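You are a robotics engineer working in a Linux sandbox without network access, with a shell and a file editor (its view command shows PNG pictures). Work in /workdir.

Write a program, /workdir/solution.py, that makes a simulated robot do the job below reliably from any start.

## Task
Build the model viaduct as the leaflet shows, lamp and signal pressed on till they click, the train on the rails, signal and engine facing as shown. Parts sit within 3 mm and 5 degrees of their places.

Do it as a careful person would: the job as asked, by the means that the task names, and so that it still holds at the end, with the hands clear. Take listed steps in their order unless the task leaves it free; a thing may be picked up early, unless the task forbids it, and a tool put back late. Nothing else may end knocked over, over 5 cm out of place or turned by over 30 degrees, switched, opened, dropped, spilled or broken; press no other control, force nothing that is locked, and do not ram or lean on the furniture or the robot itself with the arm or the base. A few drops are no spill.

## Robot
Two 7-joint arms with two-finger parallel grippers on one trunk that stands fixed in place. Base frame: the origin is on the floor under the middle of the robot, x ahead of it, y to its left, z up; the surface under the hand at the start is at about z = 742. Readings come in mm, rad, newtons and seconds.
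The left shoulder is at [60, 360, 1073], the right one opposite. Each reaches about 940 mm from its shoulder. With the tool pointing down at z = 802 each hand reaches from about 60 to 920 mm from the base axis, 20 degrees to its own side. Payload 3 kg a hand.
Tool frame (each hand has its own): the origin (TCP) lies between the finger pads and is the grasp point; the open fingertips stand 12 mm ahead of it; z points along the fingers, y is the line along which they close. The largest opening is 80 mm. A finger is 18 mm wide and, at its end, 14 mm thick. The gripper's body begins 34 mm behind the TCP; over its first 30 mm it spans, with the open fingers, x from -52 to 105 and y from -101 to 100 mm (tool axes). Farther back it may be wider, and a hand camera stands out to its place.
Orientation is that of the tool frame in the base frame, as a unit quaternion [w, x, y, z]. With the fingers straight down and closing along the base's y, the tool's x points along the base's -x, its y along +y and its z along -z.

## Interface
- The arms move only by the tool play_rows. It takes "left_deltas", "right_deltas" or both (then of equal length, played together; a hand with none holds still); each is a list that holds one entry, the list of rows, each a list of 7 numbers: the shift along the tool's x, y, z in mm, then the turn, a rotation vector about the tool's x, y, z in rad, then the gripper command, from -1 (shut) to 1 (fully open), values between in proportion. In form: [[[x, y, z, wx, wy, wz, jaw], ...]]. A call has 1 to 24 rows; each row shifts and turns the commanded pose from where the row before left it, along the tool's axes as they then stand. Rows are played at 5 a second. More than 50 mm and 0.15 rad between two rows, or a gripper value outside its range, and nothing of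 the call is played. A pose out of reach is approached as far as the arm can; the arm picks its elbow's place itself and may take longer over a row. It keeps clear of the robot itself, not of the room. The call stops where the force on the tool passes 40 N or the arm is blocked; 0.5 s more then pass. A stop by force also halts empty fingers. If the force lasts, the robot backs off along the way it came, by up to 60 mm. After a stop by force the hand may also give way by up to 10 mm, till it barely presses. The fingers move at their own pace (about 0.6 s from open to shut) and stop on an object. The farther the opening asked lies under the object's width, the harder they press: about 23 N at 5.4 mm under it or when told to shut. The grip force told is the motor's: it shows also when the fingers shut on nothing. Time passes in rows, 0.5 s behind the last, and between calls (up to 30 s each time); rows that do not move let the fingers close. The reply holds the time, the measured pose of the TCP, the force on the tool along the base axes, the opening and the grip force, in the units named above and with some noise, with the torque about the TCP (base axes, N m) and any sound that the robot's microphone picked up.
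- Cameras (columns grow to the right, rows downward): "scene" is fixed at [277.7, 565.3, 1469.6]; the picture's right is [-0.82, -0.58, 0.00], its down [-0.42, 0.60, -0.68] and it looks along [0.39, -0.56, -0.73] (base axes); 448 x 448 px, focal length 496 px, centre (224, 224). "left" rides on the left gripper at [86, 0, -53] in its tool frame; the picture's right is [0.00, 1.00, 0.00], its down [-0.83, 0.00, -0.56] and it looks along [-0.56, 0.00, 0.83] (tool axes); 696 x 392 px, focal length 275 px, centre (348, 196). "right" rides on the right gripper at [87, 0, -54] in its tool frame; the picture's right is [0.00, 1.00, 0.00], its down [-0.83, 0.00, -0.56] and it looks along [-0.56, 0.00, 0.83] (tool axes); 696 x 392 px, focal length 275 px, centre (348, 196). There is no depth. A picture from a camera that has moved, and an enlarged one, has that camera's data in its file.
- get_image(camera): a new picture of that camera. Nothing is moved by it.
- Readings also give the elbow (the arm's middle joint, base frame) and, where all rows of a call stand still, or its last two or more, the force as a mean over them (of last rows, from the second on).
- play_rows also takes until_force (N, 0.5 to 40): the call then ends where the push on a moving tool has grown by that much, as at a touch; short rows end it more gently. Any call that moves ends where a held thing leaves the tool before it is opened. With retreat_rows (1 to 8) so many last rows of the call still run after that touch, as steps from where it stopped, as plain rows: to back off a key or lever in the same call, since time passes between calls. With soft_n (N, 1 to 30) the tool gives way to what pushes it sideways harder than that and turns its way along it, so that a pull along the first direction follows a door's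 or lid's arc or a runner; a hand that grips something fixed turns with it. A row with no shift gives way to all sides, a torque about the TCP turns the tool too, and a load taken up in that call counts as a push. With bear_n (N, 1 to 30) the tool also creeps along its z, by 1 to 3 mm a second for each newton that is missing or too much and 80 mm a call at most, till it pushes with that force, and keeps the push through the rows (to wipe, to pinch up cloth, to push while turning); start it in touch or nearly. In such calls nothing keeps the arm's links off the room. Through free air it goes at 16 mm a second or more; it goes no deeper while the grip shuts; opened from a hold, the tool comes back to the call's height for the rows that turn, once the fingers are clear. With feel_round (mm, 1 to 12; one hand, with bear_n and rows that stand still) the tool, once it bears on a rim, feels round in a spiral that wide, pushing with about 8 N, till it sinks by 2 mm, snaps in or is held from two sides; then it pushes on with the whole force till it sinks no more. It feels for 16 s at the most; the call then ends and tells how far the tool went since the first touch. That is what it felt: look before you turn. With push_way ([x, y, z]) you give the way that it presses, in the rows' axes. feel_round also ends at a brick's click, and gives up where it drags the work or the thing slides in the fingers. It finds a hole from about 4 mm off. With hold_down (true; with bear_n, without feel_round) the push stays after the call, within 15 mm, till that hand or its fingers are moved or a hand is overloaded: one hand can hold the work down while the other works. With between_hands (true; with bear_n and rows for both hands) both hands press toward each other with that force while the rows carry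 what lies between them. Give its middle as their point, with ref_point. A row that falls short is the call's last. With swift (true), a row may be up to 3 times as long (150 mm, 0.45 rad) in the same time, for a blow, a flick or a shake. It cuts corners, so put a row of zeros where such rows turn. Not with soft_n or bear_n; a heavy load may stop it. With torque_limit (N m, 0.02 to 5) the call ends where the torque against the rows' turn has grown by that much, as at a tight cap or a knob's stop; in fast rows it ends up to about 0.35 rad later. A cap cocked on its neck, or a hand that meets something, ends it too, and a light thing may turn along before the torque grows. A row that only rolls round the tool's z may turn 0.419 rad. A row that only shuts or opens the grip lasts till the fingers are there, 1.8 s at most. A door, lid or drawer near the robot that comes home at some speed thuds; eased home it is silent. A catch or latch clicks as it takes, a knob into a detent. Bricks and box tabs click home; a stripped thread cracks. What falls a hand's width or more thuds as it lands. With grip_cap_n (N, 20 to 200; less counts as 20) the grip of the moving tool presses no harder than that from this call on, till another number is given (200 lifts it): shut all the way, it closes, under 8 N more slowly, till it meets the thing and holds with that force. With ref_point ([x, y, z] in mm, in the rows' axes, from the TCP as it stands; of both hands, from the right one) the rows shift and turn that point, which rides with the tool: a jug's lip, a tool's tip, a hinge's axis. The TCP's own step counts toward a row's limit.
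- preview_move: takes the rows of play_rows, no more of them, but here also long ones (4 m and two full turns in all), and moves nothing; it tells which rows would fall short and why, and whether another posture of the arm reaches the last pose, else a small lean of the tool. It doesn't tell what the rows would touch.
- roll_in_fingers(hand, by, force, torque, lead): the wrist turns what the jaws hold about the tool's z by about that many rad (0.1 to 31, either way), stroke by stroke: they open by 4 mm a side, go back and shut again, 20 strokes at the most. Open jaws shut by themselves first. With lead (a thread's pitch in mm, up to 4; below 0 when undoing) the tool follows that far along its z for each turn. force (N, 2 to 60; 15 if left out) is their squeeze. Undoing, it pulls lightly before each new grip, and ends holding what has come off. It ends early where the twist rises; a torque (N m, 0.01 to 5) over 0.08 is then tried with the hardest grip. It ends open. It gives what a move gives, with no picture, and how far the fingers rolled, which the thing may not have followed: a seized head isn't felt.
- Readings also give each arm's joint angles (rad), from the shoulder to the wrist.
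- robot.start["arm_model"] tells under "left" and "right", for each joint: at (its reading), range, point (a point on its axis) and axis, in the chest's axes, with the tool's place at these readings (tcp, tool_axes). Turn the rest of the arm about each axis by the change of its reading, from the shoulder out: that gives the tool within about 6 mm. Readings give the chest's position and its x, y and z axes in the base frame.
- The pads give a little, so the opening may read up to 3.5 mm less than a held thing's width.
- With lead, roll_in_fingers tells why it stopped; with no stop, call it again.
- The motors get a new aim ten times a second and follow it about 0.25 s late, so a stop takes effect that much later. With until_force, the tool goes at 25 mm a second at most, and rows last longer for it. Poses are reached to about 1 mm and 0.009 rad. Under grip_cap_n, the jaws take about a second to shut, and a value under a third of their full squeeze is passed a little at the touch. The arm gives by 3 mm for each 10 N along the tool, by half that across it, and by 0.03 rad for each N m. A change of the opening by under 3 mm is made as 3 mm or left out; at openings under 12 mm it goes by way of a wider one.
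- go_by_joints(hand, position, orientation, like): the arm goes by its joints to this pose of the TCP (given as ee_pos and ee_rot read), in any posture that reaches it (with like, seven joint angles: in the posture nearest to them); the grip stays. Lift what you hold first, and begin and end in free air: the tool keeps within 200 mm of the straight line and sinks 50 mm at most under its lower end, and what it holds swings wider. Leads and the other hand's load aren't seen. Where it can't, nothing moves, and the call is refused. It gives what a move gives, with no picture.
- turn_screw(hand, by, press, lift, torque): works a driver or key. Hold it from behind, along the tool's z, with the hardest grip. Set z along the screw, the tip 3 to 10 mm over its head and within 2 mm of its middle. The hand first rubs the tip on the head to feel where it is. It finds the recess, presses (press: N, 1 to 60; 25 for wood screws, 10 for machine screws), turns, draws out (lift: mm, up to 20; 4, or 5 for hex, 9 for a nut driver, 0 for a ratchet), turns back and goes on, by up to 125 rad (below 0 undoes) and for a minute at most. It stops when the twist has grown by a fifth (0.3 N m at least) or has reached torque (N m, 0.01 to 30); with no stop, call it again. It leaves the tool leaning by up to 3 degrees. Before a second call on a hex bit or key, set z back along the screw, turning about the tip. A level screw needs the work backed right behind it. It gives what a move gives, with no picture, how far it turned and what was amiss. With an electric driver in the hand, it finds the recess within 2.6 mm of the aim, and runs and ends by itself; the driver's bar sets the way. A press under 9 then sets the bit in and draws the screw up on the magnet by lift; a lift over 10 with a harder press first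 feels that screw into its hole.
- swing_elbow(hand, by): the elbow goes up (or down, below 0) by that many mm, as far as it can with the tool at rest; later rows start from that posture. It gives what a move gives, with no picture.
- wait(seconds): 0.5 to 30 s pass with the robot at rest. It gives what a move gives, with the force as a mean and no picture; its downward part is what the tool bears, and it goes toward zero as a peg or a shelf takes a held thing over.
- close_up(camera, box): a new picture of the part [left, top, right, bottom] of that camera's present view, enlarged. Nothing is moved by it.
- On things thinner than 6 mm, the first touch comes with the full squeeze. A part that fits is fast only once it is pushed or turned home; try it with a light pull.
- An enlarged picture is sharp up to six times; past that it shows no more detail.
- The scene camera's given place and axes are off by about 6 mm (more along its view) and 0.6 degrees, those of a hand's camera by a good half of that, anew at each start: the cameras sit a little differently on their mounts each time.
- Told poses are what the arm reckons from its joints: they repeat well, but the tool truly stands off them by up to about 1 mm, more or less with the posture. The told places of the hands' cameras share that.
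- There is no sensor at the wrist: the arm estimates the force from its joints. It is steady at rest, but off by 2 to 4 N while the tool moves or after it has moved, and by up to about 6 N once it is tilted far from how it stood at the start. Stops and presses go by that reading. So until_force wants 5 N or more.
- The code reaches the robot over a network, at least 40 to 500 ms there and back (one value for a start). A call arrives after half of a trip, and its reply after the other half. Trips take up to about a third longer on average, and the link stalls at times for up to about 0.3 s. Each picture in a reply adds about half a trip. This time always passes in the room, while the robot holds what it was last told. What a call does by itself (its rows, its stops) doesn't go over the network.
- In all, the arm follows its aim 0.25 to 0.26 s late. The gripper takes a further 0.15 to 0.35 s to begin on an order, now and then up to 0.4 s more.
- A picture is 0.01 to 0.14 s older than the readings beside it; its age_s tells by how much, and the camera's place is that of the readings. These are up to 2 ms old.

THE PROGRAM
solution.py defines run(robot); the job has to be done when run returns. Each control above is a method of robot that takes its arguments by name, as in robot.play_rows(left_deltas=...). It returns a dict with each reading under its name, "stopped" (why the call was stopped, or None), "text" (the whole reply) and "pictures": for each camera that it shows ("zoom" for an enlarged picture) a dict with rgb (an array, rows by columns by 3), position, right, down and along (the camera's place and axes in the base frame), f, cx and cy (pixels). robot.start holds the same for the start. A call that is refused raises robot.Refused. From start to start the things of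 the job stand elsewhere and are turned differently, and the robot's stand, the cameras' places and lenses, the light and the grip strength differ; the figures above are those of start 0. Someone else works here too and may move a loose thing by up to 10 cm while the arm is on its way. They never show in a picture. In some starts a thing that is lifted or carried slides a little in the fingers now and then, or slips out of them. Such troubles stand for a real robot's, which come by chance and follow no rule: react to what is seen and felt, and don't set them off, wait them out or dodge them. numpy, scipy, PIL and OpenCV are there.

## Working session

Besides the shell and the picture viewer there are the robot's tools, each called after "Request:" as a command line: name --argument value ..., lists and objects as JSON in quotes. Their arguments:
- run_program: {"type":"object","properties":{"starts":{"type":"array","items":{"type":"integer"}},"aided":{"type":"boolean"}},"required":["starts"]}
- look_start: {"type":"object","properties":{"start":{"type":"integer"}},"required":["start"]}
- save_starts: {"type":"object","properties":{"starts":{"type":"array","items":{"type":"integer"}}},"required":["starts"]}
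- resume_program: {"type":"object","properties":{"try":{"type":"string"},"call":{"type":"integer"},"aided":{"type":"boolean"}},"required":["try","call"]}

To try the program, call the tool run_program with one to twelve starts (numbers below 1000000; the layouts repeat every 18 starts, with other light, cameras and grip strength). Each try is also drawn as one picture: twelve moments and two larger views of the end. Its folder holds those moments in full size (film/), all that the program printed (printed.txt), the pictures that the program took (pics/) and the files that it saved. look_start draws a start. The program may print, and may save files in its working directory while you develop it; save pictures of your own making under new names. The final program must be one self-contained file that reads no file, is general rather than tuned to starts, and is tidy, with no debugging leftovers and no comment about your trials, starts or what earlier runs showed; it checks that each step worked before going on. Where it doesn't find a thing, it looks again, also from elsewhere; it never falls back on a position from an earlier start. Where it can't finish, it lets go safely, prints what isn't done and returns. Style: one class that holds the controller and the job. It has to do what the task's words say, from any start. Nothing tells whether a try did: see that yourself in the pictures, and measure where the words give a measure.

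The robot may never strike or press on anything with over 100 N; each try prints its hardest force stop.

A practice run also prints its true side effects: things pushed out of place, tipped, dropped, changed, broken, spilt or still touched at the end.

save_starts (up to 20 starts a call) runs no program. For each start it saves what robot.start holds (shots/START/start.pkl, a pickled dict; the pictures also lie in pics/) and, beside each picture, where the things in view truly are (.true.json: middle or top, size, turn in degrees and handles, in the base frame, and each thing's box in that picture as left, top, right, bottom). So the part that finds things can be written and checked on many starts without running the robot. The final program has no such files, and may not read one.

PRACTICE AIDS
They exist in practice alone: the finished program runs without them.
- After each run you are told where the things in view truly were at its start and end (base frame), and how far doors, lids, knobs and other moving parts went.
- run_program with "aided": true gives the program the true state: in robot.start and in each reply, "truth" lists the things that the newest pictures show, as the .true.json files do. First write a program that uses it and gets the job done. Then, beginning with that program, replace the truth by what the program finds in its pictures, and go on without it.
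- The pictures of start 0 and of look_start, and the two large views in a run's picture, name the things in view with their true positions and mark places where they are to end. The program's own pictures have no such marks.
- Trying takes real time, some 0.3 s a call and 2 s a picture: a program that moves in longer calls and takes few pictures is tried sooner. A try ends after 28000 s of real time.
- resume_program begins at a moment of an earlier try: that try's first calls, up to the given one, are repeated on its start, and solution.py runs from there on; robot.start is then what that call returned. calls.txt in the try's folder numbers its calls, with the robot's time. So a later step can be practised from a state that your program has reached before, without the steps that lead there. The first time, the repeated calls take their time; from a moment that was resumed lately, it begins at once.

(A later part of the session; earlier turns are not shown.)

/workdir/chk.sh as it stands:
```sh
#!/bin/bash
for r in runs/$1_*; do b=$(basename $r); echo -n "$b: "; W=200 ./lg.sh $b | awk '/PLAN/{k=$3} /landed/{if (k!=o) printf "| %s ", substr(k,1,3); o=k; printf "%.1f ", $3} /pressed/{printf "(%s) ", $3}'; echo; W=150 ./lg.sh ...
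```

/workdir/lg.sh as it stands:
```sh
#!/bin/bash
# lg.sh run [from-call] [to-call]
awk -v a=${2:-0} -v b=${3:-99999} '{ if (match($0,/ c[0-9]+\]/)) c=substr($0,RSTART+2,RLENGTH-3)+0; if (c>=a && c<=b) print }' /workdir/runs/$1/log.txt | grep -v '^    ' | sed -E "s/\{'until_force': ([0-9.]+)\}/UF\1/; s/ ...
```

Request:
run_program --starts '[74,75,76,77,78,79,80]'

```text
start 74: the program ran to its end; ended at 1086 s after 528 calls; force stops 1, the hardest at 40 N; side effects: none; picture: runs/038_start74/film.png
truly, at the start (base frame, mm): scenic river base middle [743.0, -65.0, 750.0], turned -90.0 degrees; tall brick abutment middle [773.0, 170.0, 789.0], turned 5.0 degrees; brick pier middle [840.0, 78.0, 771.0], turned -19.0 degrees; long brick parapet middle [651.0, -338.0, 751.0], turned -89.0 degrees; tall brick abutment middle [867.0, 197.0, 789.0], turned 7.0 degrees; brick pier middle [907.0, 275.0, 771.0], turned 17.0 degrees; long brick parapet middle [686.0, -303.0, 751.0], turned -95.0 degrees; brick arch middle [683.0, 235.0, 762.0], turned -77.0 degrees; brick arch middle [562.0, 117.0, 761.0], turned -124.0 degrees; brick arch middle [785.0, 260.0, 762.0], turned 49.0 degrees; viaduct deck middle [559.0, -52.0, 752.0], turned -135.0 degrees; railway track middle [603.0, -325.0, 748.0], turned -91.0 degrees; model steam engine middle [851.0, -194.0, 762.0], turned 66.0 degrees; model coal wagon middle [783.0, -250.0, 756.0], turned 129.0 degrees; model lineside hut middle [677.0, 143.0, 757.0], turned -13.0 degrees; model lamp post middle [834.0, -293.0, 748.0], turned 86.0 degrees
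truly, at the end (base frame, mm): scenic river base middle [743.0, -65.0, 750.0], turned -90.0 degrees; tall brick abutment middle [743.0, 41.0, 799.0], turned 90.0 degrees; brick pier middle [743.0, -30.0, 781.0], turned -90.0 degrees; long brick parapet middle [723.0, -65.0, 860.0], turned 90.0 degrees; tall brick abutment middle [744.0, -171.0, 799.0], turned -90.0 degrees; brick pier middle [744.0, -100.0, 781.0], turned -90.0 degrees; long brick parapet middle [767.0, -66.0, 860.0], turned -90.0 degrees; brick arch middle [744.0, -135.0, 826.0], turned -90.0 degrees; brick arch middle [744.0, 5.0, 826.0], turned -90.0 degrees; brick arch middle [744.0, -65.0, 826.0], turned 90.0 degrees; viaduct deck middle [745.0, -65.0, 852.0], turned -90.0 degrees; railway track middle [745.0, -65.0, 858.0], turned -90.0 degrees; model steam engine middle [745.0, -101.0, 881.0], turned -91.0 degrees; model coal wagon middle [745.0, -30.0, 875.0], turned 90.0 degrees; model lineside hut middle [699.0, 5.0, 767.0], turned 90.0 degrees; model lamp post middle [766.0, 38.0, 881.0], turned 90.0 degrees

start 75: the program ran to its end; ended at 1387 s after 591 calls; force stops 0; side effects: none; picture: runs/038_start75/film.png
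truly, at the start (base frame, mm): scenic river base middle [671.0, -27.0, 750.0], turned -73.0 degrees; tall brick abutment middle [697.0, 276.0, 789.0], turned 68.0 degrees; brick pier middle [607.0, 200.0, 771.0], turned -82.0 degrees; long brick parapet middle [633.0, -287.0, 751.0], turned -90.0 degrees; tall brick abutment middle [609.0, 273.0, 789.0], turned -108.0 degrees; brick pier middle [681.0, 210.0, 771.0], turned 140.0 degrees; long brick parapet middle [587.0, -336.0, 751.0], turned -93.0 degrees; brick arch middle [473.0, 300.0, 762.0], turned -67.0 degrees; brick arch middle [508.0, 200.0, 762.0], turned -92.0 degrees; brick arch middle [605.0, 336.0, 762.0], turned 176.0 degrees; viaduct deck middle [525.0, -91.0, 753.0], turned -89.0 degrees; railway track middle [472.0, -326.0, 748.0], turned 129.0 degrees; model steam engine middle [702.0, -245.0, 762.0], turned 148.0 degrees; model coal wagon middle [760.0, -372.0, 756.0], turned 115.0 degrees; model lineside hut middle [513.0, 95.0, 757.0], turned -22.0 degrees; model lamp post middle [710.0, -303.0, 748.0], turned 53.0 degrees
truly, at the end (base frame, mm): scenic river base middle [672.0, -27.0, 750.0], turned -73.0 degrees; tall brick abutment middle [703.0, -129.0, 799.0], turned -73.0 degrees; brick pier middle [682.0, -61.0, 781.0], turned 107.0 degrees; long brick parapet middle [652.0, -35.0, 860.0], turned 108.0 degrees; tall brick abutment middle [640.0, 73.0, 799.0], turned 107.0 degrees; brick pier middle [661.0, 6.0, 781.0], turned 107.0 degrees; long brick parapet middle [693.0, -22.0, 860.0], turned -72.0 degrees; brick arch middle [671.0, -28.0, 826.0], turned -73.0 degrees; brick arch middle [651.0, 39.0, 826.0], turned -73.0 degrees; brick arch middle [693.0, -95.0, 826.0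], turned 107.0 degrees; viaduct deck middle [672.0, -28.0, 852.0], turned -72.0 degrees; railway track middle [673.0, -28.0, 858.0], turned 108.0 degrees; model steam engine middle [683.0, -61.0, 881.0], turned -72.0 degrees; model coal wagon middle [662.0, 7.0, 875.0], turned 107.0 degrees; model lineside hut middle [609.0, 27.0, 767.0], turned -73.0 degrees; model lamp post middle [662.0, 76.0, 881.0], turned 108.0 degrees

start 76: the program ran to its end; ended at 1011 s after 483 calls; force stops 0; side effects: none; picture: runs/038_start76/film.png
truly, at the start (base frame, mm): scenic river base middle [640.0, 75.0, 750.0], turned 93.0 degrees; tall brick abutment middle [773.0, 371.0, 789.0], turned -140.0 degrees; brick pier middle [743.0, 238.0, 771.0], turned 174.0 degrees; long brick parapet middle [530.0, -180.0, 751.0], turned -98.0 degrees; tall brick abutment middle [608.0, 457.0, 789.0], turned 85.0 degrees; brick pier middle [688.0, 369.0, 771.0], turned -44.0 degrees; long brick parapet middle [648.0, -170.0, 751.0], turned -86.0 degrees; brick arch middle [508.0, 410.0, 762.0], turned -87.0 degrees; brick arch middle [509.0, 302.0, 762.0], turned 106.0 degrees; brick arch middle [601.0, 365.0, 762.0], turned -79.0 degrees; viaduct deck middle [521.0, 83.0, 753.0], turned -91.0 degrees; railway track middle [471.0, -167.0, 748.0], turned -89.0 degrees; model steam engine middle [590.0, -294.0, 762.0], turned -4.0 degrees; model coal wagon middle [689.0, -261.0, 756.0], turned 83.0 degrees; model lineside hut middle [686.0, 287.0, 757.0], turned 19.0 degrees; model lamp post middle [773.0, 46.0, 750.0], turned 180.0 degrees
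truly, at the end (base frame, mm): scenic river base middle [641.0, 75.0, 750.0], turned 93.0 degrees; tall brick abutment middle [645.0, -31.0, 799.0], turned -87.0 degrees; brick pier middle [639.0, 109.0, 781.0], turned 93.0 degrees; long brick parapet middle [662.0, 76.0, 860.0], turned -87.0 degrees; tall brick abutment middle [636.0, 180.0, 799.0], turned 93.0 degrees; brick pier middle [642.0, 40.0, 781.0], turned -87.0 degrees; long brick parapet middle [619.0, 74.0, 860.0], turned -87.0 degrees; brick arch middle [644.0, 5.0, 826.0], turned -87.0 degrees; brick arch middle [641.0, 75.0, 826.0], turned 93.0 degrees; brick arch middle [637.0, 144.0, 826.0], turned 93.0 degrees; viaduct deck middle [640.0, 75.0, 852.0], turned 93.0 degrees; railway track middle [641.0, 75.0, 858.0], turned -87.0 degrees; model steam engine middle [639.0, 110.0, 881.0], turned 93.0 degrees; model coal wagon middle [643.0, 38.0, 875.0], turned 93.0 degrees; model lineside hut middle [688.0, 7.0, 767.0], turned -87.0 degrees; model lamp post middle [623.0, -29.0, 881.0], turned -43.0 degrees

start 77: the program ran to its end; ended at 1039 s after 506 calls; force stops 0; side effects: none; picture: runs/038_start77/film.png
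truly, at the start (base frame, mm): scenic river base middle [643.0, -15.0, 750.0], turned -90.0 degrees; tall brick abutment middle [787.0, 290.0, 789.0], turned -161.0 degrees; brick pier middle [695.0, 188.0, 771.0], turned 177.0 degrees; long brick parapet middle [556.0, -229.0, 751.0], turned -91.0 degrees; tall brick abutment middle [626.0, 187.0, 789.0], turned -111.0 degrees; brick pier middle [752.0, 180.0, 771.0], turned -168.0 degrees; long brick parapet middle [728.0, -360.0, 751.0], turned -12.0 degrees; brick arch middle [472.0, 310.0, 761.0], turned -32.0 degrees; brick arch middle [458.0, 180.0, 761.0], turned -33.0 degrees; brick arch middle [576.0, 298.0, 762.0], turned -91.0 degrees; viaduct deck middle [535.0, 0.0, 753.0], turned -87.0 degrees; railway track middle [474.0, -259.0, 748.0], turned -109.0 degrees; model steam engine middle [721.0, -209.0, 762.0], turned -152.0 degrees; model coal wagon middle [708.0, -271.0, 756.0], turned 157.0 degrees; model lineside hut middle [563.0, 207.0, 757.0], turned -157.0 degrees; model lamp post middle [780.0, -281.0, 748.0], turned 52.0 degrees
truly, at the end (base frame, mm): scenic river base middle [643.0, -15.0, 750.0], turned -90.0 degrees; tall brick abutment middle [643.0, 91.0, 799.0], turned 90.0 degrees; brick pier middle [643.0, -50.0, 781.0], turned -90.0 degrees; long brick parapet middle [622.0, -15.0, 860.0], turned -90.0 degrees; tall brick abutment middle [643.0, -121.0, 799.0], turned -90.0 degrees; brick pier middle [643.0, 20.0, 781.0], turned 90.0 degrees; long brick parapet middle [665.0, -14.0, 860.0], turned 90.0 degrees; brick arch middle [643.0, -15.0, 826.0], turned -90.0 degrees; brick arch middle [643.0, 55.0, 826.0], turned -90.0 degrees; brick arch middle [643.0, -85.0, 826.0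], turned 90.0 degrees; viaduct deck middle [643.0, -14.0, 852.0], turned -90.0 degrees; railway track middle [644.0, -15.0, 858.0], turned -90.0 degrees; model steam engine middle [643.0, -51.0, 881.0], turned -90.0 degrees; model coal wagon middle [643.0, 21.0, 875.0], turned 90.0 degrees; model lineside hut middle [599.0, 55.0, 767.0], turned 90.0 degrees; model lamp post middle [665.0, 89.0, 881.0], turned 90.0 degrees

start 78: the program ran to its end; ended at 1042 s after 509 calls; force stops 0; side effects: none; picture: runs/038_start78/film.png
truly, at the start (base frame, mm): scenic river base middle [707.0, -87.0, 750.0], turned -86.0 degrees; tall brick abutment middle [778.0, 295.0, 789.0], turned -142.0 degrees; brick pier middle [714.0, 271.0, 771.0], turned 13.0 degrees; long brick parapet middle [600.0, -364.0, 751.0], turned 84.0 degrees; tall brick abutment middle [764.0, 191.0, 789.0], turned -121.0 degrees; brick pier middle [682.0, 148.0, 771.0], turned -84.0 degrees; long brick parapet middle [727.0, -267.0, 751.0], turned -171.0 degrees; brick arch middle [512.0, 195.0, 761.0], turned -167.0 degrees; brick arch middle [514.0, 110.0, 762.0], turned 99.0 degrees; brick arch middle [666.0, 203.0, 762.0], turned -177.0 degrees; viaduct deck middle [527.0, -78.0, 752.0], turned -60.0 degrees; railway track middle [515.0, -389.0, 748.0], turned 64.0 degrees; model steam engine middle [810.0, -346.0, 762.0], turned 41.0 degrees; model coal wagon middle [539.0, -242.0, 756.0], turned 81.0 degrees; model lineside hut middle [526.0, 261.0, 757.0], turned 153.0 degrees; model lamp post middle [720.0, -353.0, 748.0], turned -58.0 degrees
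truly, at the end (base frame, mm): scenic river base middle [707.0, -86.0, 750.0], turned -86.0 degrees; tall brick abutment middle [714.0, -192.0, 799.0], turned -86.0 degrees; brick pier middle [704.0, -51.0, 781.0], turned -86.0 degrees; long brick parapet middle [727.0, -84.0, 860.0], turned 94.0 degrees; tall brick abutment middle [700.0, 20.0, 799.0], turned 94.0 degrees; brick pier middle [709.0, -121.0, 781.0], turned -86.0 degrees; long brick parapet middle [685.0, -87.0, 860.0], turned -86.0 degrees; brick arch middle [702.0, -16.0, 826.0], turned -86.0 degrees; brick arch middle [711.0, -156.0, 826.0], turned -86.0 degrees; brick arch middle [706.0, -86.0, 826.0], turned 94.0 degrees; viaduct deck middle [706.0, -85.0, 852.0], turned -86.0 degrees; railway track middle [706.0, -86.0, 858.0], turned 94.0 degrees; model steam engine middle [709.0, -121.0, 881.0], turned -86.0 degrees; model coal wagon middle [703.0, -48.0, 875.0], turned 94.0 degrees; model lineside hut middle [659.0, -20.0, 767.0], turned -86.0 degrees; model lamp post middle [720.0, 19.0, 881.0], turned 93.0 degrees

start 79: the program ran to its end; ended at 1179 s after 538 calls; force stops 0; side effects: none; picture: runs/038_start79/film.png
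truly, at the start (base frame, mm): scenic river base middle [735.0, 39.0, 750.0], turned -94.0 degrees; tall brick abutment middle [719.0, 403.0, 789.0], turned 2.0 degrees; brick pier middle [843.0, 328.0, 771.0], turned -101.0 degrees; long brick parapet middle [641.0, -234.0, 751.0], turned 89.0 degrees; tall brick abutment middle [834.0, 251.0, 789.0], turned -141.0 degrees; brick pier middle [756.0, 288.0, 771.0], turned -160.0 degrees; long brick parapet middle [676.0, -221.0, 751.0], turned -91.0 degrees; brick arch middle [579.0, 305.0, 762.0], turned 47.0 degrees; brick arch middle [577.0, 223.0, 761.0], turned 16.0 degrees; brick arch middle [680.0, 284.0, 762.0], turned -53.0 degrees; viaduct deck middle [613.0, 35.0, 753.0], turned -90.0 degrees; railway track middle [603.0, -225.0, 748.0], turned -91.0 degrees; model steam engine middle [754.0, -231.0, 762.0], turned 127.0 degrees; model coal wagon middle [740.0, -145.0, 756.0], turned -178.0 degrees; model lineside hut middle [839.0, -90.0, 757.0], turned -64.0 degrees; model lamp post middle [838.0, -328.0, 748.0], turned 146.0 degrees
truly, at the end (base frame, mm): scenic river base middle [735.0, 39.0, 750.0], turned -94.0 degrees; tall brick abutment middle [744.0, 145.0, 799.0], turned 86.0 degrees; brick pier middle [733.0, 4.0, 781.0], turned 86.0 degrees; long brick parapet middle [716.0, 39.0, 860.0], turned 86.0 degrees; tall brick abutment middle [728.0, -67.0, 799.0], turned -94.0 degrees; brick pier middle [738.0, 74.0, 781.0], turned 86.0 degrees; long brick parapet middle [759.0, 36.0, 860.0], turned -94.0 degrees; brick arch middle [741.0, 108.0, 826.0], turned -94.0 degrees; brick arch middle [736.0, 39.0, 826.0], turned -94.0 degrees; brick arch middle [731.0, -31.0, 826.0], turned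 -94.0 degrees; viaduct deck middle [737.0, 38.0, 852.0], turned -94.0 degrees; railway track middle [737.0, 38.0, 858.0], turned -94.0 degrees; model steam engine middle [735.0, 3.0, 881.0], turned -94.0 degrees; model coal wagon middle [740.0, 76.0, 875.0], turned -94.0 degrees; model lineside hut middle [697.0, 112.0, 767.0], turned -94.0 degrees; model lamp post middle [766.0, 139.0, 881.0], turned 86.0 degrees

start 80: the program ran to its end; ended at 1752 s after 840 calls; force stops 0; side effects: none; picture: runs/038_start80/film.png
truly, at the start (base frame, mm): scenic river base middle [687.0, -72.0, 750.0], turned -88.0 degrees; tall brick abutment middle [826.0, 270.0, 789.0], turned -125.0 degrees; brick pier middle [784.0, 175.0, 771.0], turned -43.0 degrees; long brick parapet middle [692.0, -307.0, 751.0], turned -112.0 degrees; tall brick abutment middle [697.0, 125.0, 789.0], turned 70.0 degrees; brick pier middle [746.0, 247.0, 771.0], turned 59.0 degrees; long brick parapet middle [853.0, -357.0, 751.0], turned -178.0 degrees; brick arch middle [574.0, 260.0, 762.0], turned -84.0 degrees; brick arch middle [516.0, 166.0, 761.0], turned 147.0 degrees; brick arch middle [655.0, 220.0, 762.0], turned -44.0 degrees; viaduct deck middle [572.0, -105.0, 753.0], turned 88.0 degrees; railway track middle [526.0, -355.0, 748.0], turned -113.0 degrees; model steam engine middle [802.0, -70.0, 762.0], turned 8.0 degrees; model coal wagon middle [770.0, -273.0, 756.0], turned 35.0 degrees; model lineside hut middle [635.0, 124.0, 757.0], turned 29.0 degrees; model lamp post middle [777.0, -406.0, 748.0], turned -75.0 degrees
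truly, at the end (base frame, mm): scenic river base middle [688.0, -72.0, 750.0], turned -88.0 degrees; tall brick abutment middle [691.0, -178.0, 799.0], turned -88.0 degrees; brick pier middle [689.0, -107.0, 781.0], turned -88.0 degrees; long brick parapet middle [708.0, -71.0, 860.0], turned -88.0 degrees; tall brick abutment middle [685.0, 34.0, 799.0], turned 91.0 degrees; brick pier middle [687.0, -37.0, 781.0], turned 92.0 degrees; long brick parapet middle [665.0, -70.0, 863.0], turned -88.0 degrees; brick arch middle [688.0, -72.0, 826.0], turned -88.0 degrees; brick arch middle [685.0, -2.0, 826.0], turned 92.0 degrees; brick arch middle [690.0, -142.0, 826.0], turned -88.0 degrees; viaduct deck middle [687.0, -72.0, 852.0], turned -88.0 degrees; railway track middle [687.0, -72.0, 858.0], turned -88.0 degrees; model steam engine middle [688.0, -107.0, 881.0], turned -88.0 degrees; model coal wagon middle [686.0, -35.0, 875.0], turned 91.0 degrees; model lineside hut middle [642.0, -3.0, 767.0], turned 92.0 degrees; model lamp post middle [705.0, 32.0, 881.0], turned 91.0 degrees
```

```bash
cd /workdir && ./chk.sh 038; W=170 ./lg.sh 038_start80 | grep "parapet" | grep -v "review parapet 0.[6-9]" | cut -c1-170 | tail -40
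```

```text
038_start74: | abu -0.3 0.4 | pie 0.5 0.8 | hut 4.9 6.4 0.5 | arc -0.7 -0.1 0.1 | dec -0.8 | tra -0.1 2.8 -0.0 | par 0.6 2.7 0.3 -0.5 1.3 -0.6 | lam 1.0 (True) | sig 1.2 (True) | wag 0.7 | eng -0.6 
[c254] MISHAP the deck slipped out of the fingers
[c290] play r 1 t=616 [743.6 -82.7 857.4] err [0.2 1. 2.6] 0.56 F [0.6, -0.6, 0.7] gap 61.80 el 1219 STOP1: the force on the tool passed its limit 
038_start75: | abu 7.3 6.0 8.3 7.0 10.0 9.1 8.8 8.7 6.6 8.6 6.4 5.5 7.6 9.1 8.7 1.1 1.1 | pie 0.4 -0.0 | hut 1.5 | arc -0.1 0.2 0.7 | dec -0.4 | tra 0.1 1.1 0.0 2.7 -0.1 | par -2.4 -0.0 -2.5 -0.5 1.9 -0.7 | lam 0.5 (True) | sig 1.4 (True) | wag 0.3 | eng 0.3 
[c123] MISHAP the abutment does not go in
038_start76: | abu 0.8 -0.1 | pie -0.5 0.6 | hut 0.6 | arc -0.0 0.4 0.2 | dec 0.1 | tra -0.4 2.0 -0.7 | par 0.1 2.9 -0.0 -0.2 2.1 -0.2 | lam 2.0 (True) | sig 0.4 (True) | wag -0.2 | eng -0.8 
[c60] closely lamp [773.6 46.8 748.4] 4 [0.0, 0.87] <748.3,48.7,751.1 yaw-95.4 tilt89.4>
038_start77: | abu 0.8 -0.1 | pie 0.4 -0.6 | hut -0.6 | arc 0.2 -0.4 -0.1 | dec 0.6 | tra -0.8 0.5 -0.8 1.5 -1.1 | par 1.2 3.5 0.8 0.9 3.0 0.9 | lam 1.9 (True) | sig 2.0 (True) | wag 0.7 | eng 0.1 
038_start78: | abu 0.8 0.0 | pie 0.3 0.1 | hut -0.4 | arc -0.2 0.2 0.2 | dec 0.2 | tra 0.2 2.7 0.0 | par 0.2 1.6 0.4 1.9 0.3 2.9 3.3 2.0 1.9 | lam 0.9 (True) | sig 1.0 (True) | wag 0.9 | eng -0.1 
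038_start79: | abu 0.9 0.9 | pie -0.0 0.2 | hut 0.6 | arc 0.2 0.3 0.1 | dec -0.4 | tra -0.9 1.7 -0.7 | par -1.0 1.7 -1.1 -0.4 2.6 -0.4 | lam 1.2 (True) | sig 1.8 (True) | wag -0.4 | eng -0.3 
[c68] MISHAP the fingers missed the signal
038_start80: | abu 0.5 -0.0 | pie -0.3 -0.7 | hut 0.8 | arc 0.0 0.0 0.2 | dec -0.8 | tra 0.3 2.4 0.6 | par 2.9 2.8 2.9 2.8 2.8 2.7 2.7 2.8 2.6 2.6 2.7 2.8 2.8 2.8 2.5 2.8 5.9 3.2 3.2 3.3 3.6 3.3 3.3 3.2 3.5 3.4 3.2 3.2 4.1 5.9 2.8 2.7 2.9 2.9 2.9 2.9 2.6 2.8 6.0 2.7 2.7 2.9 3.0 2.6 3.2 2.9 3.2 -0.5 -0.2 -0.7 -3.3 2.1 2.2 2.0 2.1 2.1 1.8 2.1 1.9 4.4 4.3 1.5 1.6 1.1 1.5 1.2 1.4 1.6 1.3 3.5 3.4 3.6 1.6 | lam -0.1 (True) | sig 0.8 (True) | wag -0.1 | eng 0.3 
[c58] MISHAP the deck slipped out of the fingers
[c148] MISHAP the pier slipped out of the fingers
[c525] MISHAP the parapet does not go in
[c47] found parapet 0.85 <853.5,-357.5,741.7 yaw1.8 tilt1.2>
[c47] found parapet 0.80 <693.1,-307.0,742.2 yaw67.8 tilt0.5>
[c316] PLAN parapet right cost 6.24 w 8.20 lean 14 15 from <853.5,-357.5,741.7 yaw1.8 tilt1.2> to slot
[c319] loose v84 parapet 0.92 <827.0,-358.5,740.7 yaw1.8 tilt0.7> d [-26.6 -1. -1. ] [-0. -0.7 -0. ]
[c319] PLAN parapet right cost 6.27 w 8.20 lean 15 15 from <827.0,-358.5,740.7 yaw1.8 tilt0.7> to slot
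[c321] loose v85 parapet 0.79 <827.8,-358.3,740.7 yaw1.7 tilt0.6> d [0.8 0.2 0. ] [ 0. -0.1 -0.1]
[c328] load v86 parapet 0.31 <656.1,-123.0,879.2 yaw91.3 tilt0.6> d [ 0. -0.2 -0.1] [ 0.1 -0. -0. ]
[c331] load v87 parapet 0.48 <709.9,-73.4,863.1 yaw91.1 tilt1.4> d [-0. -1.7 1.2] [-1.4 -0.2 -0.2]
[c333] load v88 parapet 0.43 <710.2,-72.1,861.8 yaw91.1 tilt1.3> d [-0.1 -0. 0.1] [-0.8 -0.3 -0. ]
[c403] load v89 parapet 0.42 <710.3,-72.3,861.3 yaw91.4 tilt0.5> d [ 0.1 -0.7 -0.2] [-0.1 -0. 0.4]
[c457] load v90 parapet 0.47 <710.5,-71.4,860.9 yaw91.3 tilt0.4> d [-0. -0. -0.] [ 0.1 -0. 0.2]
[c525] MISHAP the parapet does not go in
[c539] found parapet 0.94 <406.4,-283.6,739.9 yaw29.5 tilt0.6>
[c539] PLAN parapet right cost 6.29 w 8.20 lean 15 15 from <693.3,-306.1,741.8 yaw67.8 tilt1.1> to slot
[c541] loose v94 parapet 0.98 <693.5,-305.1,741.2 yaw67.9 tilt1.2> d [ 0.2 1. -0.6] [ 0.3 -0.1 0.2]
[c548] load v95 parapet 0.76 <657.1,-122.6,877.8 yaw91.4 tilt1.7> d [ 0.4 0.4 -1.3] [1.8 0.1 0.2]
[c551] load v96 parapet 0.74 <709.2,-71.7,861.0 yaw91.1 tilt1.2> d [-0.1 -0.1 -0.1] [-0.1 0. 0. ]
[c569] built v97 parapet 0.92 <709.8,-68.8,849.8 yaw91.9 tilt1.0> d [ 1.1 1.8 -1.2] [ 0.7 -0. 0.7]
[c569] PLAN parapet left cost 6.28 w 8.20 lean 15 15 from <406.4,-283.6,739.9 yaw29.5 tilt0.6> to slot
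[c575] loose v98 parapet 0.73 <407.7,-283.6,739.2 yaw29.5 tilt0.6> d [ 1.3 -0. -0.7] [ 0.1 -0.1 -0. ]
[c582] load v99 parapet 0.92 <609.4,-22.2,878.8 yaw-88.5 tilt0.9> d [-0.4 -0.1 -0. ] [ 0.7 -0. -0.1]
[c585] load v100 parapet 0.94 <667.7,-69.4,862.3 yaw-88.4 tilt0.7> d [ 0.1 1.1 -0.4] [ 0.5 -0.1 0. ]
[c587] load v101 parapet 0.96 <667.5,-71.2,862.7 yaw-88.4 tilt0.4> d [0. 0.1 0. ] [-0.2 -0.2 -0. ]
[c629] load v102 parapet 0.92 <667.8,-71.6,861.7 yaw-88.0 tilt0.8> d [0.1 0.1 0.1] [ 0.7 -0.1 0.1]
[c679] built v103 parapet 0.81 <666.0,-70.2,849.8 yaw-88.5 tilt0.6> d [-1.8 1.8 -0.4] [ 0.5 0.1 -0.4]
[c756] built v117 parapet 0.70 <710.2,-71.0,851.8 yaw-88.1 tilt0.1> d [ 0.2 0. -0.2] [-0.1 0.4 0.1]
[c756] built v116 parapet 0.78 <666.8,-69.6,853.4 yaw-88.3 tilt1.7> d [-0.2 2.6 1.6] [ 1.7 0.5 -0.1]
[c761] built v118 parapet 0.66 <709.7,-70.9,850.4 yaw-88.2 tilt0.3> d [ 0.6 0.3 -1.1] [-0.2 0.3 -0.1]
[c761] built v119 parapet 0.81 <666.8,-69.8,850.5 yaw-88.6 tilt0.7> d [ 0.6 2.7 -0.6] [ 0.2 -0.2 -0.5]
[c781] built v123 parapet 0.69 <710.2,-71.1,851.5 yaw-88.0 tilt0.1> d [ 0.3 0.1 -0.5] [0.1 0.4 0.2]
[c781] built v122 parapet 0.81 <666.7,-69.7,853.4 yaw-88.3 tilt1.7> d [-0.2 2.6 1.6] [ 1.7 0.5 -0.1]
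[c786] built v124 parapet 0.70 <709.9,-70.9,850.1 yaw-88.3 tilt0.4> d [ 0.7 0.3 -1.3] [-0.3 0.6 -0.1]
[c786] built v125 parapet 0.83 <667.2,-69.8,850.3 yaw-88.6 tilt1.4> d [ 0.7 2.7 -0.8] [ 0.3 -0.9 -0.5]
[c834] built v136 parapet 0.69 <666.8,-69.0,852.7 yaw-88.5 tilt0.3> d [-0.2 3.6 1.1] [ 0.4 0.1 -0.3]
[c839] built v139 parapet 0.74 <666.7,-70.1,850.8 yaw-88.5 tilt0.9> d [ 0.5 2.2 -0.7] [ 0.3 -0.4 -0.1]
```

```bash
cd /workdir && ls shots | head -3; python -c "
import json,glob
f=glob.glob('/workdir/shots/*/pics/*scene.true.json')[0]; print(json.dumps(json.load(open(f)))[:500])"; for s in 74 79; do W=170 ./lg.sh 038_start$s | grep "built\|site.*asm\|press " | awk '/built/||/press /{print;next} {last=$0}' | cut -c1-130 | tail -32; done
```

```text
0
1
10
{"time_s": 0.0, "things": [{"name": "scenic river base", "centre": [671.0, -27.0, 750.0], "size": [270.0, 120.0, 16.0], "yaw": -73.0, "tilt": 0, "foot_top_z": [742.0, 758.0], "box": [127, 221, 226, 303]}, {"name": "tall brick abutment", "centre": [697.0, 276.0, 789.0], "size": [30.0, 44.0, 94.0], "yaw": 68.0, "tilt": 0, "foot_top_z": [742.0, 836.0], "box": [30, 283, 74, 366]}, {"name": "brick pier", "centre": [607.0, 200.0, 771.0], "size": [28.0, 44.0, 59.0], "yaw": -82.0, "tilt": 0, "foot_top_z
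[c292] built v79 deck 0.81 <744.8,-66.0,841.2 yaw-89.8 tilt0.3> d [ 0.1 -1.1 -0.6] [ 0. -0.2 0.1]
[c318] built v83 track 0.85 <745.7,-67.1,851.7 yaw90.2 tilt0.3> d [ 1.1 -1.6 -0.4] [ 0.1 0.2 -0. ]
[c345] built v87 parapet 0.93 <767.4,-65.3,850.5 yaw90.3 tilt1.0> d [ 0.3 0.2 -0.8] [1. 0. 0.2]
[c372] built v91 parapet 0.77 <724.4,-64.5,850.1 yaw-90.0 tilt0.6> d [ 0.2 0.6 -1.2] [ 0.3 0. -0.4]
[c415] press 4 [-0.7 -0. 0. ] [-0.3 -0.6 -1.1]
[c419] built v99 lamp 0.95 <767.4,38.4,856.2 yaw-91.1 tilt0.7> d [ 0.2 0.5 -0.1] [-0.4 -0.2 -1.3]
[c462] press 4 [-0.7 0. 0. ] [ 0.3 0. -0.2]
[c463] press 7 [-1.4 0.2 0. ] [ 0.6 0.4 -0.8]
[c464] press 10 [-2.3 0.6 0. ] [ 0.3 -0.5 -1.4]
[c468] built v107 signal 0.97 <766.9,-169.3,856.9 yaw-90.0 tilt0.5> d [ 0.3 -0.7 0.4] [ 0.4 -0.4 -0.1]
[c475] built v108 lamp 0.91 <766.9,36.1,856.6 yaw-93.5 tilt0.2> d [-0. 0. 0.1] [-0.1 -1. -3.5]
[c475] built v109 parapet 0.72 <767.2,-67.2,850.2 yaw-89.9 tilt0.6> d [ 0.7 -0.4 -1. ] [ 0.3 -0.4 0.1]
[c475] built v108 parapet 0.79 <723.9,-66.7,850.5 yaw-90.2 tilt0.3> d [ 0.3 0.1 -1.4] [-0.4 -1. -0.1]
[c475] built v109 track 0.65 <744.8,-66.9,852.4 yaw-90.1 tilt0.7> d [-0.1 -0.1 -0.2] [-0.3 -0.1 -0.1]
[c475] built v109 hut 0.60 <699.0,3.2,753.3 yaw-89.8 tilt0.7> d [-0.6 -0.1 -0.1] [-0.4 -0.2 0.3]
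[c480] built v111 signal 0.80 <767.6,-169.2,857.5 yaw-90.4 tilt0.2> d [-0.3 0.1 0.8] [ 0.2 -0.8 -0.5]
[c480] built v110 parapet 0.67 <767.6,-66.5,851.3 yaw-89.8 tilt1.1> d [ 0.3 -0.2 -0.4] [0.1 0.3 0.1]
[c480] built v111 parapet 0.91 <724.9,-66.0,850.7 yaw-89.9 tilt0.2> d [ 0.4 0.4 -1.6] [-0.1 -0.9 0. ]
[c480] built v110 track 0.72 <745.9,-66.6,852.7 yaw-90.0 tilt0.4> d [-0. -0.2 -0.3] [-0.4 -0.7 -0.1]
[c480] built v111 hut 0.68 <700.1,2.4,754.0 yaw-89.9 tilt0.9> d [-0.5 -0.9 0.3] [-1. -0.8 0. ]
[c500] built v116 wagon 0.89 <745.9,-30.3,862.4 yaw90.5 tilt1.6> d [-0.1 -1. 0.5] [-1.5 -0.5 0.3]
[c517] built v121 engine 0.77 <746.2,-101.4,862.0 yaw-90.4 tilt0.7> d [0.2 0. 0.2] [-0.4 -0.1 -0.5]
[c522] built v123 engine 0.57 <744.7,-101.1,863.0 yaw-90.6 tilt0.8> d [-0.4 1.7 0.8] [-0.3 -0.1 -0.5]
[c522] built v123 wagon 0.51 <745.1,-31.7,862.4 yaw-89.7 tilt0.5> d [-0.2 -0.9 -0. ] [-0.2 -0.4 0.3]
[c522] built v122 lamp 0.87 <766.6,36.1,857.5 yaw-89.6 tilt0.5> d [-0.7 -0.1 0.8] [-0.1 -1.4 0.5]
[c522] built v122 parapet 0.84 <723.7,-66.5,850.9 yaw-90.1 tilt0.2> d [ 0.1 0.1 -1.1] [-0. -0.9 -0. ]
[c522] built v123 hut 0.65 <699.1,3.4,754.3 yaw-90.5 tilt0.5> d [-0.6 -0.2 0.6] [-0.7 -0.8 -0.4]
[c527] built v124 engine 0.62 <745.5,-102.0,862.6 yaw-90.1 tilt0.8> d [-0.3 0.2 0. ] [-0.2 -0.1 -0.2]
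[c527] built v125 wagon 0.49 <745.3,-31.5,862.0 yaw-89.7 tilt1.2> d [-0.3 -1.3 -0.4] [-0.5 0.3 0.2]
[c527] built v125 signal 0.85 <766.9,-169.1,858.1 yaw-89.9 tilt0.2> d [-0.8 -0.2 1.3] [ 0.3 -0.9 -0. ]
[c527] built v125 parapet 0.85 <724.3,-66.1,850.8 yaw-89.9 tilt0.2> d [ 0.1 0.1 -1.4] [-0. -0.9 0. ]
[c527] built v125 hut 0.73 <699.6,2.4,753.8 yaw-90.0 tilt1.1> d [-0.6 -0.9 0.4] [-0.9 -0.6 -0.1]
[c454] built v104 lamp 0.90 <765.1,138.6,857.0 yaw-94.5 tilt0.4> d [-0.6 -0. 0. ] [-0.5 -1.2 -0.4]
[c454] built v105 parapet 0.69 <757.3,35.6,850.7 yaw-94.1 tilt1.8> d [-0.1 -0.5 -0.1] [0. 0.9 0.1]
[c454] built v104 parapet 0.89 <714.9,38.8,850.0 yaw-94.3 tilt0.2> d [ 0. -0.5 -1.4] [-0.5 -0.9 -0.1]
[c454] built v104 track 0.72 <736.2,37.8,852.1 yaw-94.2 tilt1.4> d [0. 0. 0.] [-0.1 0.5 -0. ]
[c454] built v105 hut 0.73 <696.3,112.0,754.4 yaw-94.2 tilt0.4> d [-0. 0.3 0.9] [-0.7 -1.2 0. ]
[c459] built v107 signal 0.85 <750.0,-66.7,857.3 yaw-93.8 tilt0.4> d [-0.3 0.2 0.4] [-0.4 -0.6 0.3]
[c459] built v106 parapet 0.70 <757.1,36.2,853.2 yaw-93.9 tilt1.1> d [-0.2 0. 0.2] [ 0.3 -0.3 0.2]
[c459] built v107 parapet 0.81 <714.3,39.3,853.0 yaw-93.8 tilt1.4> d [-0.2 -0. -0.7] [ 0.7 -0.7 0.3]
[c459] built v106 track 0.69 <736.3,37.6,853.8 yaw-94.1 tilt1.0> d [ 0.4 0. -0.5] [ 0. -0.2 -0. ]
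[c459] built v107 hut 0.76 <694.8,109.5,755.8 yaw-93.8 tilt1.1> d [-0.5 -1.8 0. ] [-1.2 -0. 0.3]
[c480] built v110 lamp 0.89 <764.8,139.1,856.7 yaw-96.5 tilt0.2> d [-0.5 0. -0.3] [-0.5 -1. -2.4]
[c480] built v111 parapet 0.72 <757.6,36.1,850.0 yaw-94.1 tilt1.4> d [ 0.3 -0.5 -0.8] [-0.2 0.4 0. ]
[c480] built v110 parapet 0.90 <714.7,39.3,849.8 yaw-94.2 tilt0.3> d [ 0.1 -0.3 -1.7] [-0.5 -0.8 -0.1]
[c480] built v110 track 0.75 <736.1,38.4,851.9 yaw-94.2 tilt1.0> d [ 0.2 0.2 -0.3] [-0.1 -0. -0. ]
[c480] built v111 hut 0.81 <695.8,112.5,753.7 yaw-94.0 tilt0.4> d [0. 0.2 0. ] [-0.3 -0.7 0.1]
[c485] built v113 signal 0.86 <749.4,-66.2,858.5 yaw-94.0 tilt0.3> d [-0.8 0.1 1.4] [-0.2 -0.8 0. ]
[c485] built v112 parapet 0.75 <757.1,36.2,852.2 yaw-94.0 tilt1.1> d [ 0.1 -0.4 -0.6] [-0.1 0. 0.1]
[c485] built v113 parapet 0.94 <714.4,39.2,851.7 yaw-94.1 tilt0.3> d [ 0.1 -0.4 -1.8] [-0.4 -0.7 0. ]
[c485] built v112 track 0.78 <735.7,38.1,854.0 yaw-94.1 tilt1.0> d [ 0.1 -0. -0.1] [-0.1 -0.1 0. ]
[c485] built v113 hut 0.78 <694.9,110.1,755.6 yaw-93.8 tilt1.0> d [-0.3 -1.5 0.2] [-1.4 -0.6 0.3]
[c505] built v118 wagon 0.88 <739.9,76.3,861.8 yaw85.3 tilt2.3> d [ 0.2 0.9 -0.4] [ 2.1 -0.9 -0.4]
[c525] built v123 engine 0.71 <734.1,2.7,862.3 yaw-94.1 tilt0.7> d [0. 0.9 0.2] [-0.9 -0.3 -0.3]
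[c532] built v124 engine 0.57 <734.5,4.4,861.5 yaw-94.3 tilt0.6> d [-0.2 1.8 0.6] [-0.3 -1.5 -0.1]
[c532] built v125 wagon 0.60 <739.8,75.8,861.4 yaw-94.3 tilt0.4> d [ 0.2 1.4 -0. ] [-0.2 -0.8 -0.1]
[c532] built v124 lamp 0.87 <765.9,139.4,856.3 yaw-97.0 tilt0.2> d [-0.3 -0.2 0.1] [-0.4 -1.1 -2.8]
[c532] built v124 parapet 0.76 <715.1,39.5,849.8 yaw-94.3 tilt0.4> d [-0.2 -0.7 -1.1] [-0.7 -0.5 -0.1]
[c532] built v125 hut 0.78 <696.6,112.6,752.9 yaw-93.8 tilt0.3> d [-0. 0.1 0. ] [-0.3 -0.9 0.4]
[c537] built v126 engine 0.66 <733.8,3.1,862.2 yaw-94.5 tilt0.9> d [ 0.2 1.6 -1. ] [-1.3 -0.4 -0.6]
[c537] built v126 wagon 0.51 <738.9,76.0,863.4 yaw-93.9 tilt1.3> d [ 0.5 2.2 -0.4] [-0. 0.1 -0. ]
[c537] built v127 signal 0.87 <750.4,-66.3,857.0 yaw-93.6 tilt0.5> d [-0.3 0.1 0.5] [-0.3 -0.7 0.3]
[c537] built v127 parapet 0.67 <714.2,39.4,852.7 yaw-93.7 tilt1.3> d [-0.2 -0.1 -0.6] [ 0.5 -0.4 0.2]
[c537] built v127 hut 0.72 <694.3,109.9,755.7 yaw-93.8 tilt1.4> d [-0.5 -1.5 0.3] [-1.4 0.1 0.2]
```

```bash
cd /workdir; ls; wc -l src/*.py; grep -n "def " src/60_job.py
```

```text
build.py
cal.pkl
chk.sh
d1.py
d10.py
d11.py
d12.py
d13.py
d14.py
d15.py
d16.py
d17.py
d18.py
d19.py
d2.py
d20.py
d21.py
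d22.py
d23.py
d24.py
d25.py
d26.py
d27.py
d28.py
d29.py
d3.py
d30.py
d31.py
d32.py
d33.py
d34.py
d35.py
d36.py
d37.py
d38.py
d39.py
d4.py
d40.py
d41.py
d42.py
d43.py
d44.py
d45.py
d46.py
d47.py
d48.py
d49.py
d5.py
d50.py
d51.py
d52.py
d53.py
d54.py
d55.py
d56.py
d57.py
d58.py
d59.py
d6.py
d60.py
d7.py
d8.py
d9.py
debug.py
dev.py
dims.py
e1.py
e70.py
e71.py
e72.py
e73.py
e74.py
e75.py
e76.py
e77.py
e78.py
e79.py
e80.py
e81.py
ed.py
judge.py
lg.sh
lib0.py
lint.py
mkset.py
mkset2.py
o1.txt
o2.txt
p40.py
p41.py
p42.py
p43.py
p44.py
p45.py
p46.py
p47.py
p48.py
p49.py
p50.py
p51.py
p52.py
p53.py
pics
pp.py
probe_head.py
reflow.py
runs
runsA.txt
runsB.txt
sheet.py
shots
showfit.py
sim.py
sm.sh
solution.py
src
src_013
src_015
src_018
src_019
src_021
src_029
src_031b
src_033
src_035
src_036
src_pre
src_tmp0
src_tmp2
start0
t_bear.py
t_col.py
t_col2.py
t_det.py
t_dims.py
t_false.py
t_far.py
t_feat.py
t_feat2.py
t_hut.py
t_ik.py
t_leaf.py
t_load.py
t_miss.py
t_plan.py
t_plan64.py
t_refit.py
t_same.py
t_score.py
t_score2.py
t_score3.py
t_shut.py
t_surv.py
t_surv2.py
t_surv3.py
t_surv4.py
t_why.py
tab.py
v
vw.py
zf.py
zoomfit.py
    85 src/00_head.py
   198 src/10_solids.py
   203 src/20_kit.py
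   172 src/30_fit.py
   438 src/35_find.py
    55 src/40_arm.py
   362 src/50_grasp.py
  1072 src/60_job.py
  2585 total
12:def other_hand(hand):
19:    def __init__(self, robot):
48:    def things(self, but=()):
53:    def cloud(self, but=()):
56:    def built(self):
59:    def loose(self, kind=None):
63:    def lost(self):
67:    def missed(self):
71:    def on_model(self, point):
74:    def lose(self, part):
79:    def doubt(self, part):
84:    def enter(self, part, slot):
87:    def unseat(self, part):
91:    def move_model(self, frame):
98:    def tool(self, hand):
102:    def gap(self, hand):
105:    def deltas(self, hand, way):
111:    def gets_through(self, hand, poses):
118:    def play(self, hand, poses, **options):
138:    def check_load(self, hand):
146:    def move(self, hand, *targets):
153:    def rise(self, hand, height):
156:    def back_off(self, hand):
160:    def feel_toward(self, hand, target, force, step, slack=np.inf):
171:    def set_jaws(self, hand, opening):
182:    def way_to(self, hand, target, room=0.3):
206:    def laden_skin(self, hand):
210:    def go(self, hand, target):
215:    def travel(self, hand, target):
227:    def wound_up(self, hand):
232:    def straighten(self, hand, target=None):
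250:    def park(self, hand):
260:    def look(self, hand, points=None, zoom=1.0):
283:    def views_from(self, hand, spots, zoom, most=6):
298:    def find_bench(self):
313:    def sweep(self, hand, swing=0):
321:    def calibrate_camera(self, hand):
339:    def survey(self):
348:    def find_all(self, above, views):
358:    def find_lost(self, views, layer, area, usual=False, level=TABLE_Z):
383:    def times_fooled(self, kind, frame):
388:    def seated(self, views, part, slot, goal):
395:    def review(self, views):
409:    def review_part(self, views, part):
423:    def bears_others(self, slot):
428:    def look_around(self, spot, swing):
435:    def search_in(self, views, area, swing=0):
445:    def follow_hints(self, swing):
458:    def look_closely(self, part, spot, swing, hint=None):
477:    def look_for_lost(self, swing):
491:    def measure_loose(self, hand, part):
509:    def measure_load(self, hand, view):
516:        def worth(fit):
533:    def measure_model(self, views, slot):
561:    def cloud_at_turn(self, slot, part):
569:    def free_spots(self, kind, cloud, aside=False):
578:        def worth(spot):
589:    def costs_at(self, kind, frame, grasps, cloud, seating=False):
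592:    def take_costs(self, part, grasps, cloud):
596:    def options(self, part, slot, grasps):
606:    def grasps_for(self, part, slot, makeshift):
614:    def plan(self, options, spot=None, early=False):
637:    def best_plan(self, parts, slot, early=False):
659:    def plan_hand_over(self, part, slot):
685:    def cheapest_take(self, part, cloud):
689:    def last_slot_for(self, part):
692:    def move_aside(self, part):
695:    def clear_away(self, part, slot):
698:    def lift_out(self, slot):
707:    def dig_out(self, part):
718:    def dismantle(self):
726:    def rescue(self, part, slot):
738:    def next_move(self, slot):
765:    def take(self, plan):
790:    def grip(self, hand, part, grasp, target):
800:    def look_at_load(self, hand, around=()):
808:    def release(self, hand):
814:    def set_down(self, hand, frame):
830:    def hand_over(self, plan):
845:    def line_up(self, hand, slot, twin, views, height):
867:    def land(self, hand, target, height, force=7, step=1.5, depth=2.5, slack=3):
876:    def seat(self, hand, slot, target, height):
888:    def has_swung(self, hand):
894:    def find_stud(self, hand, target, height):
899:    def find_groove(self, hand, target, height):
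913:    def outlooks(self, hand, slot, over):
920:    def build_in(self, hand, slot, twin):
939:    def press_on(self, hand):
957:    def check_built_in(self, hand, slot, part, goal):
966:    def advance(self, slot):
986:    def inspect(self):
994:    def put_away(self, hand):
1013:    def withdraw(self):
1024:    def recover(self, spot, swing):
1030:    def build(self):
1057:    def run(self):
1071:def run(robot):
```

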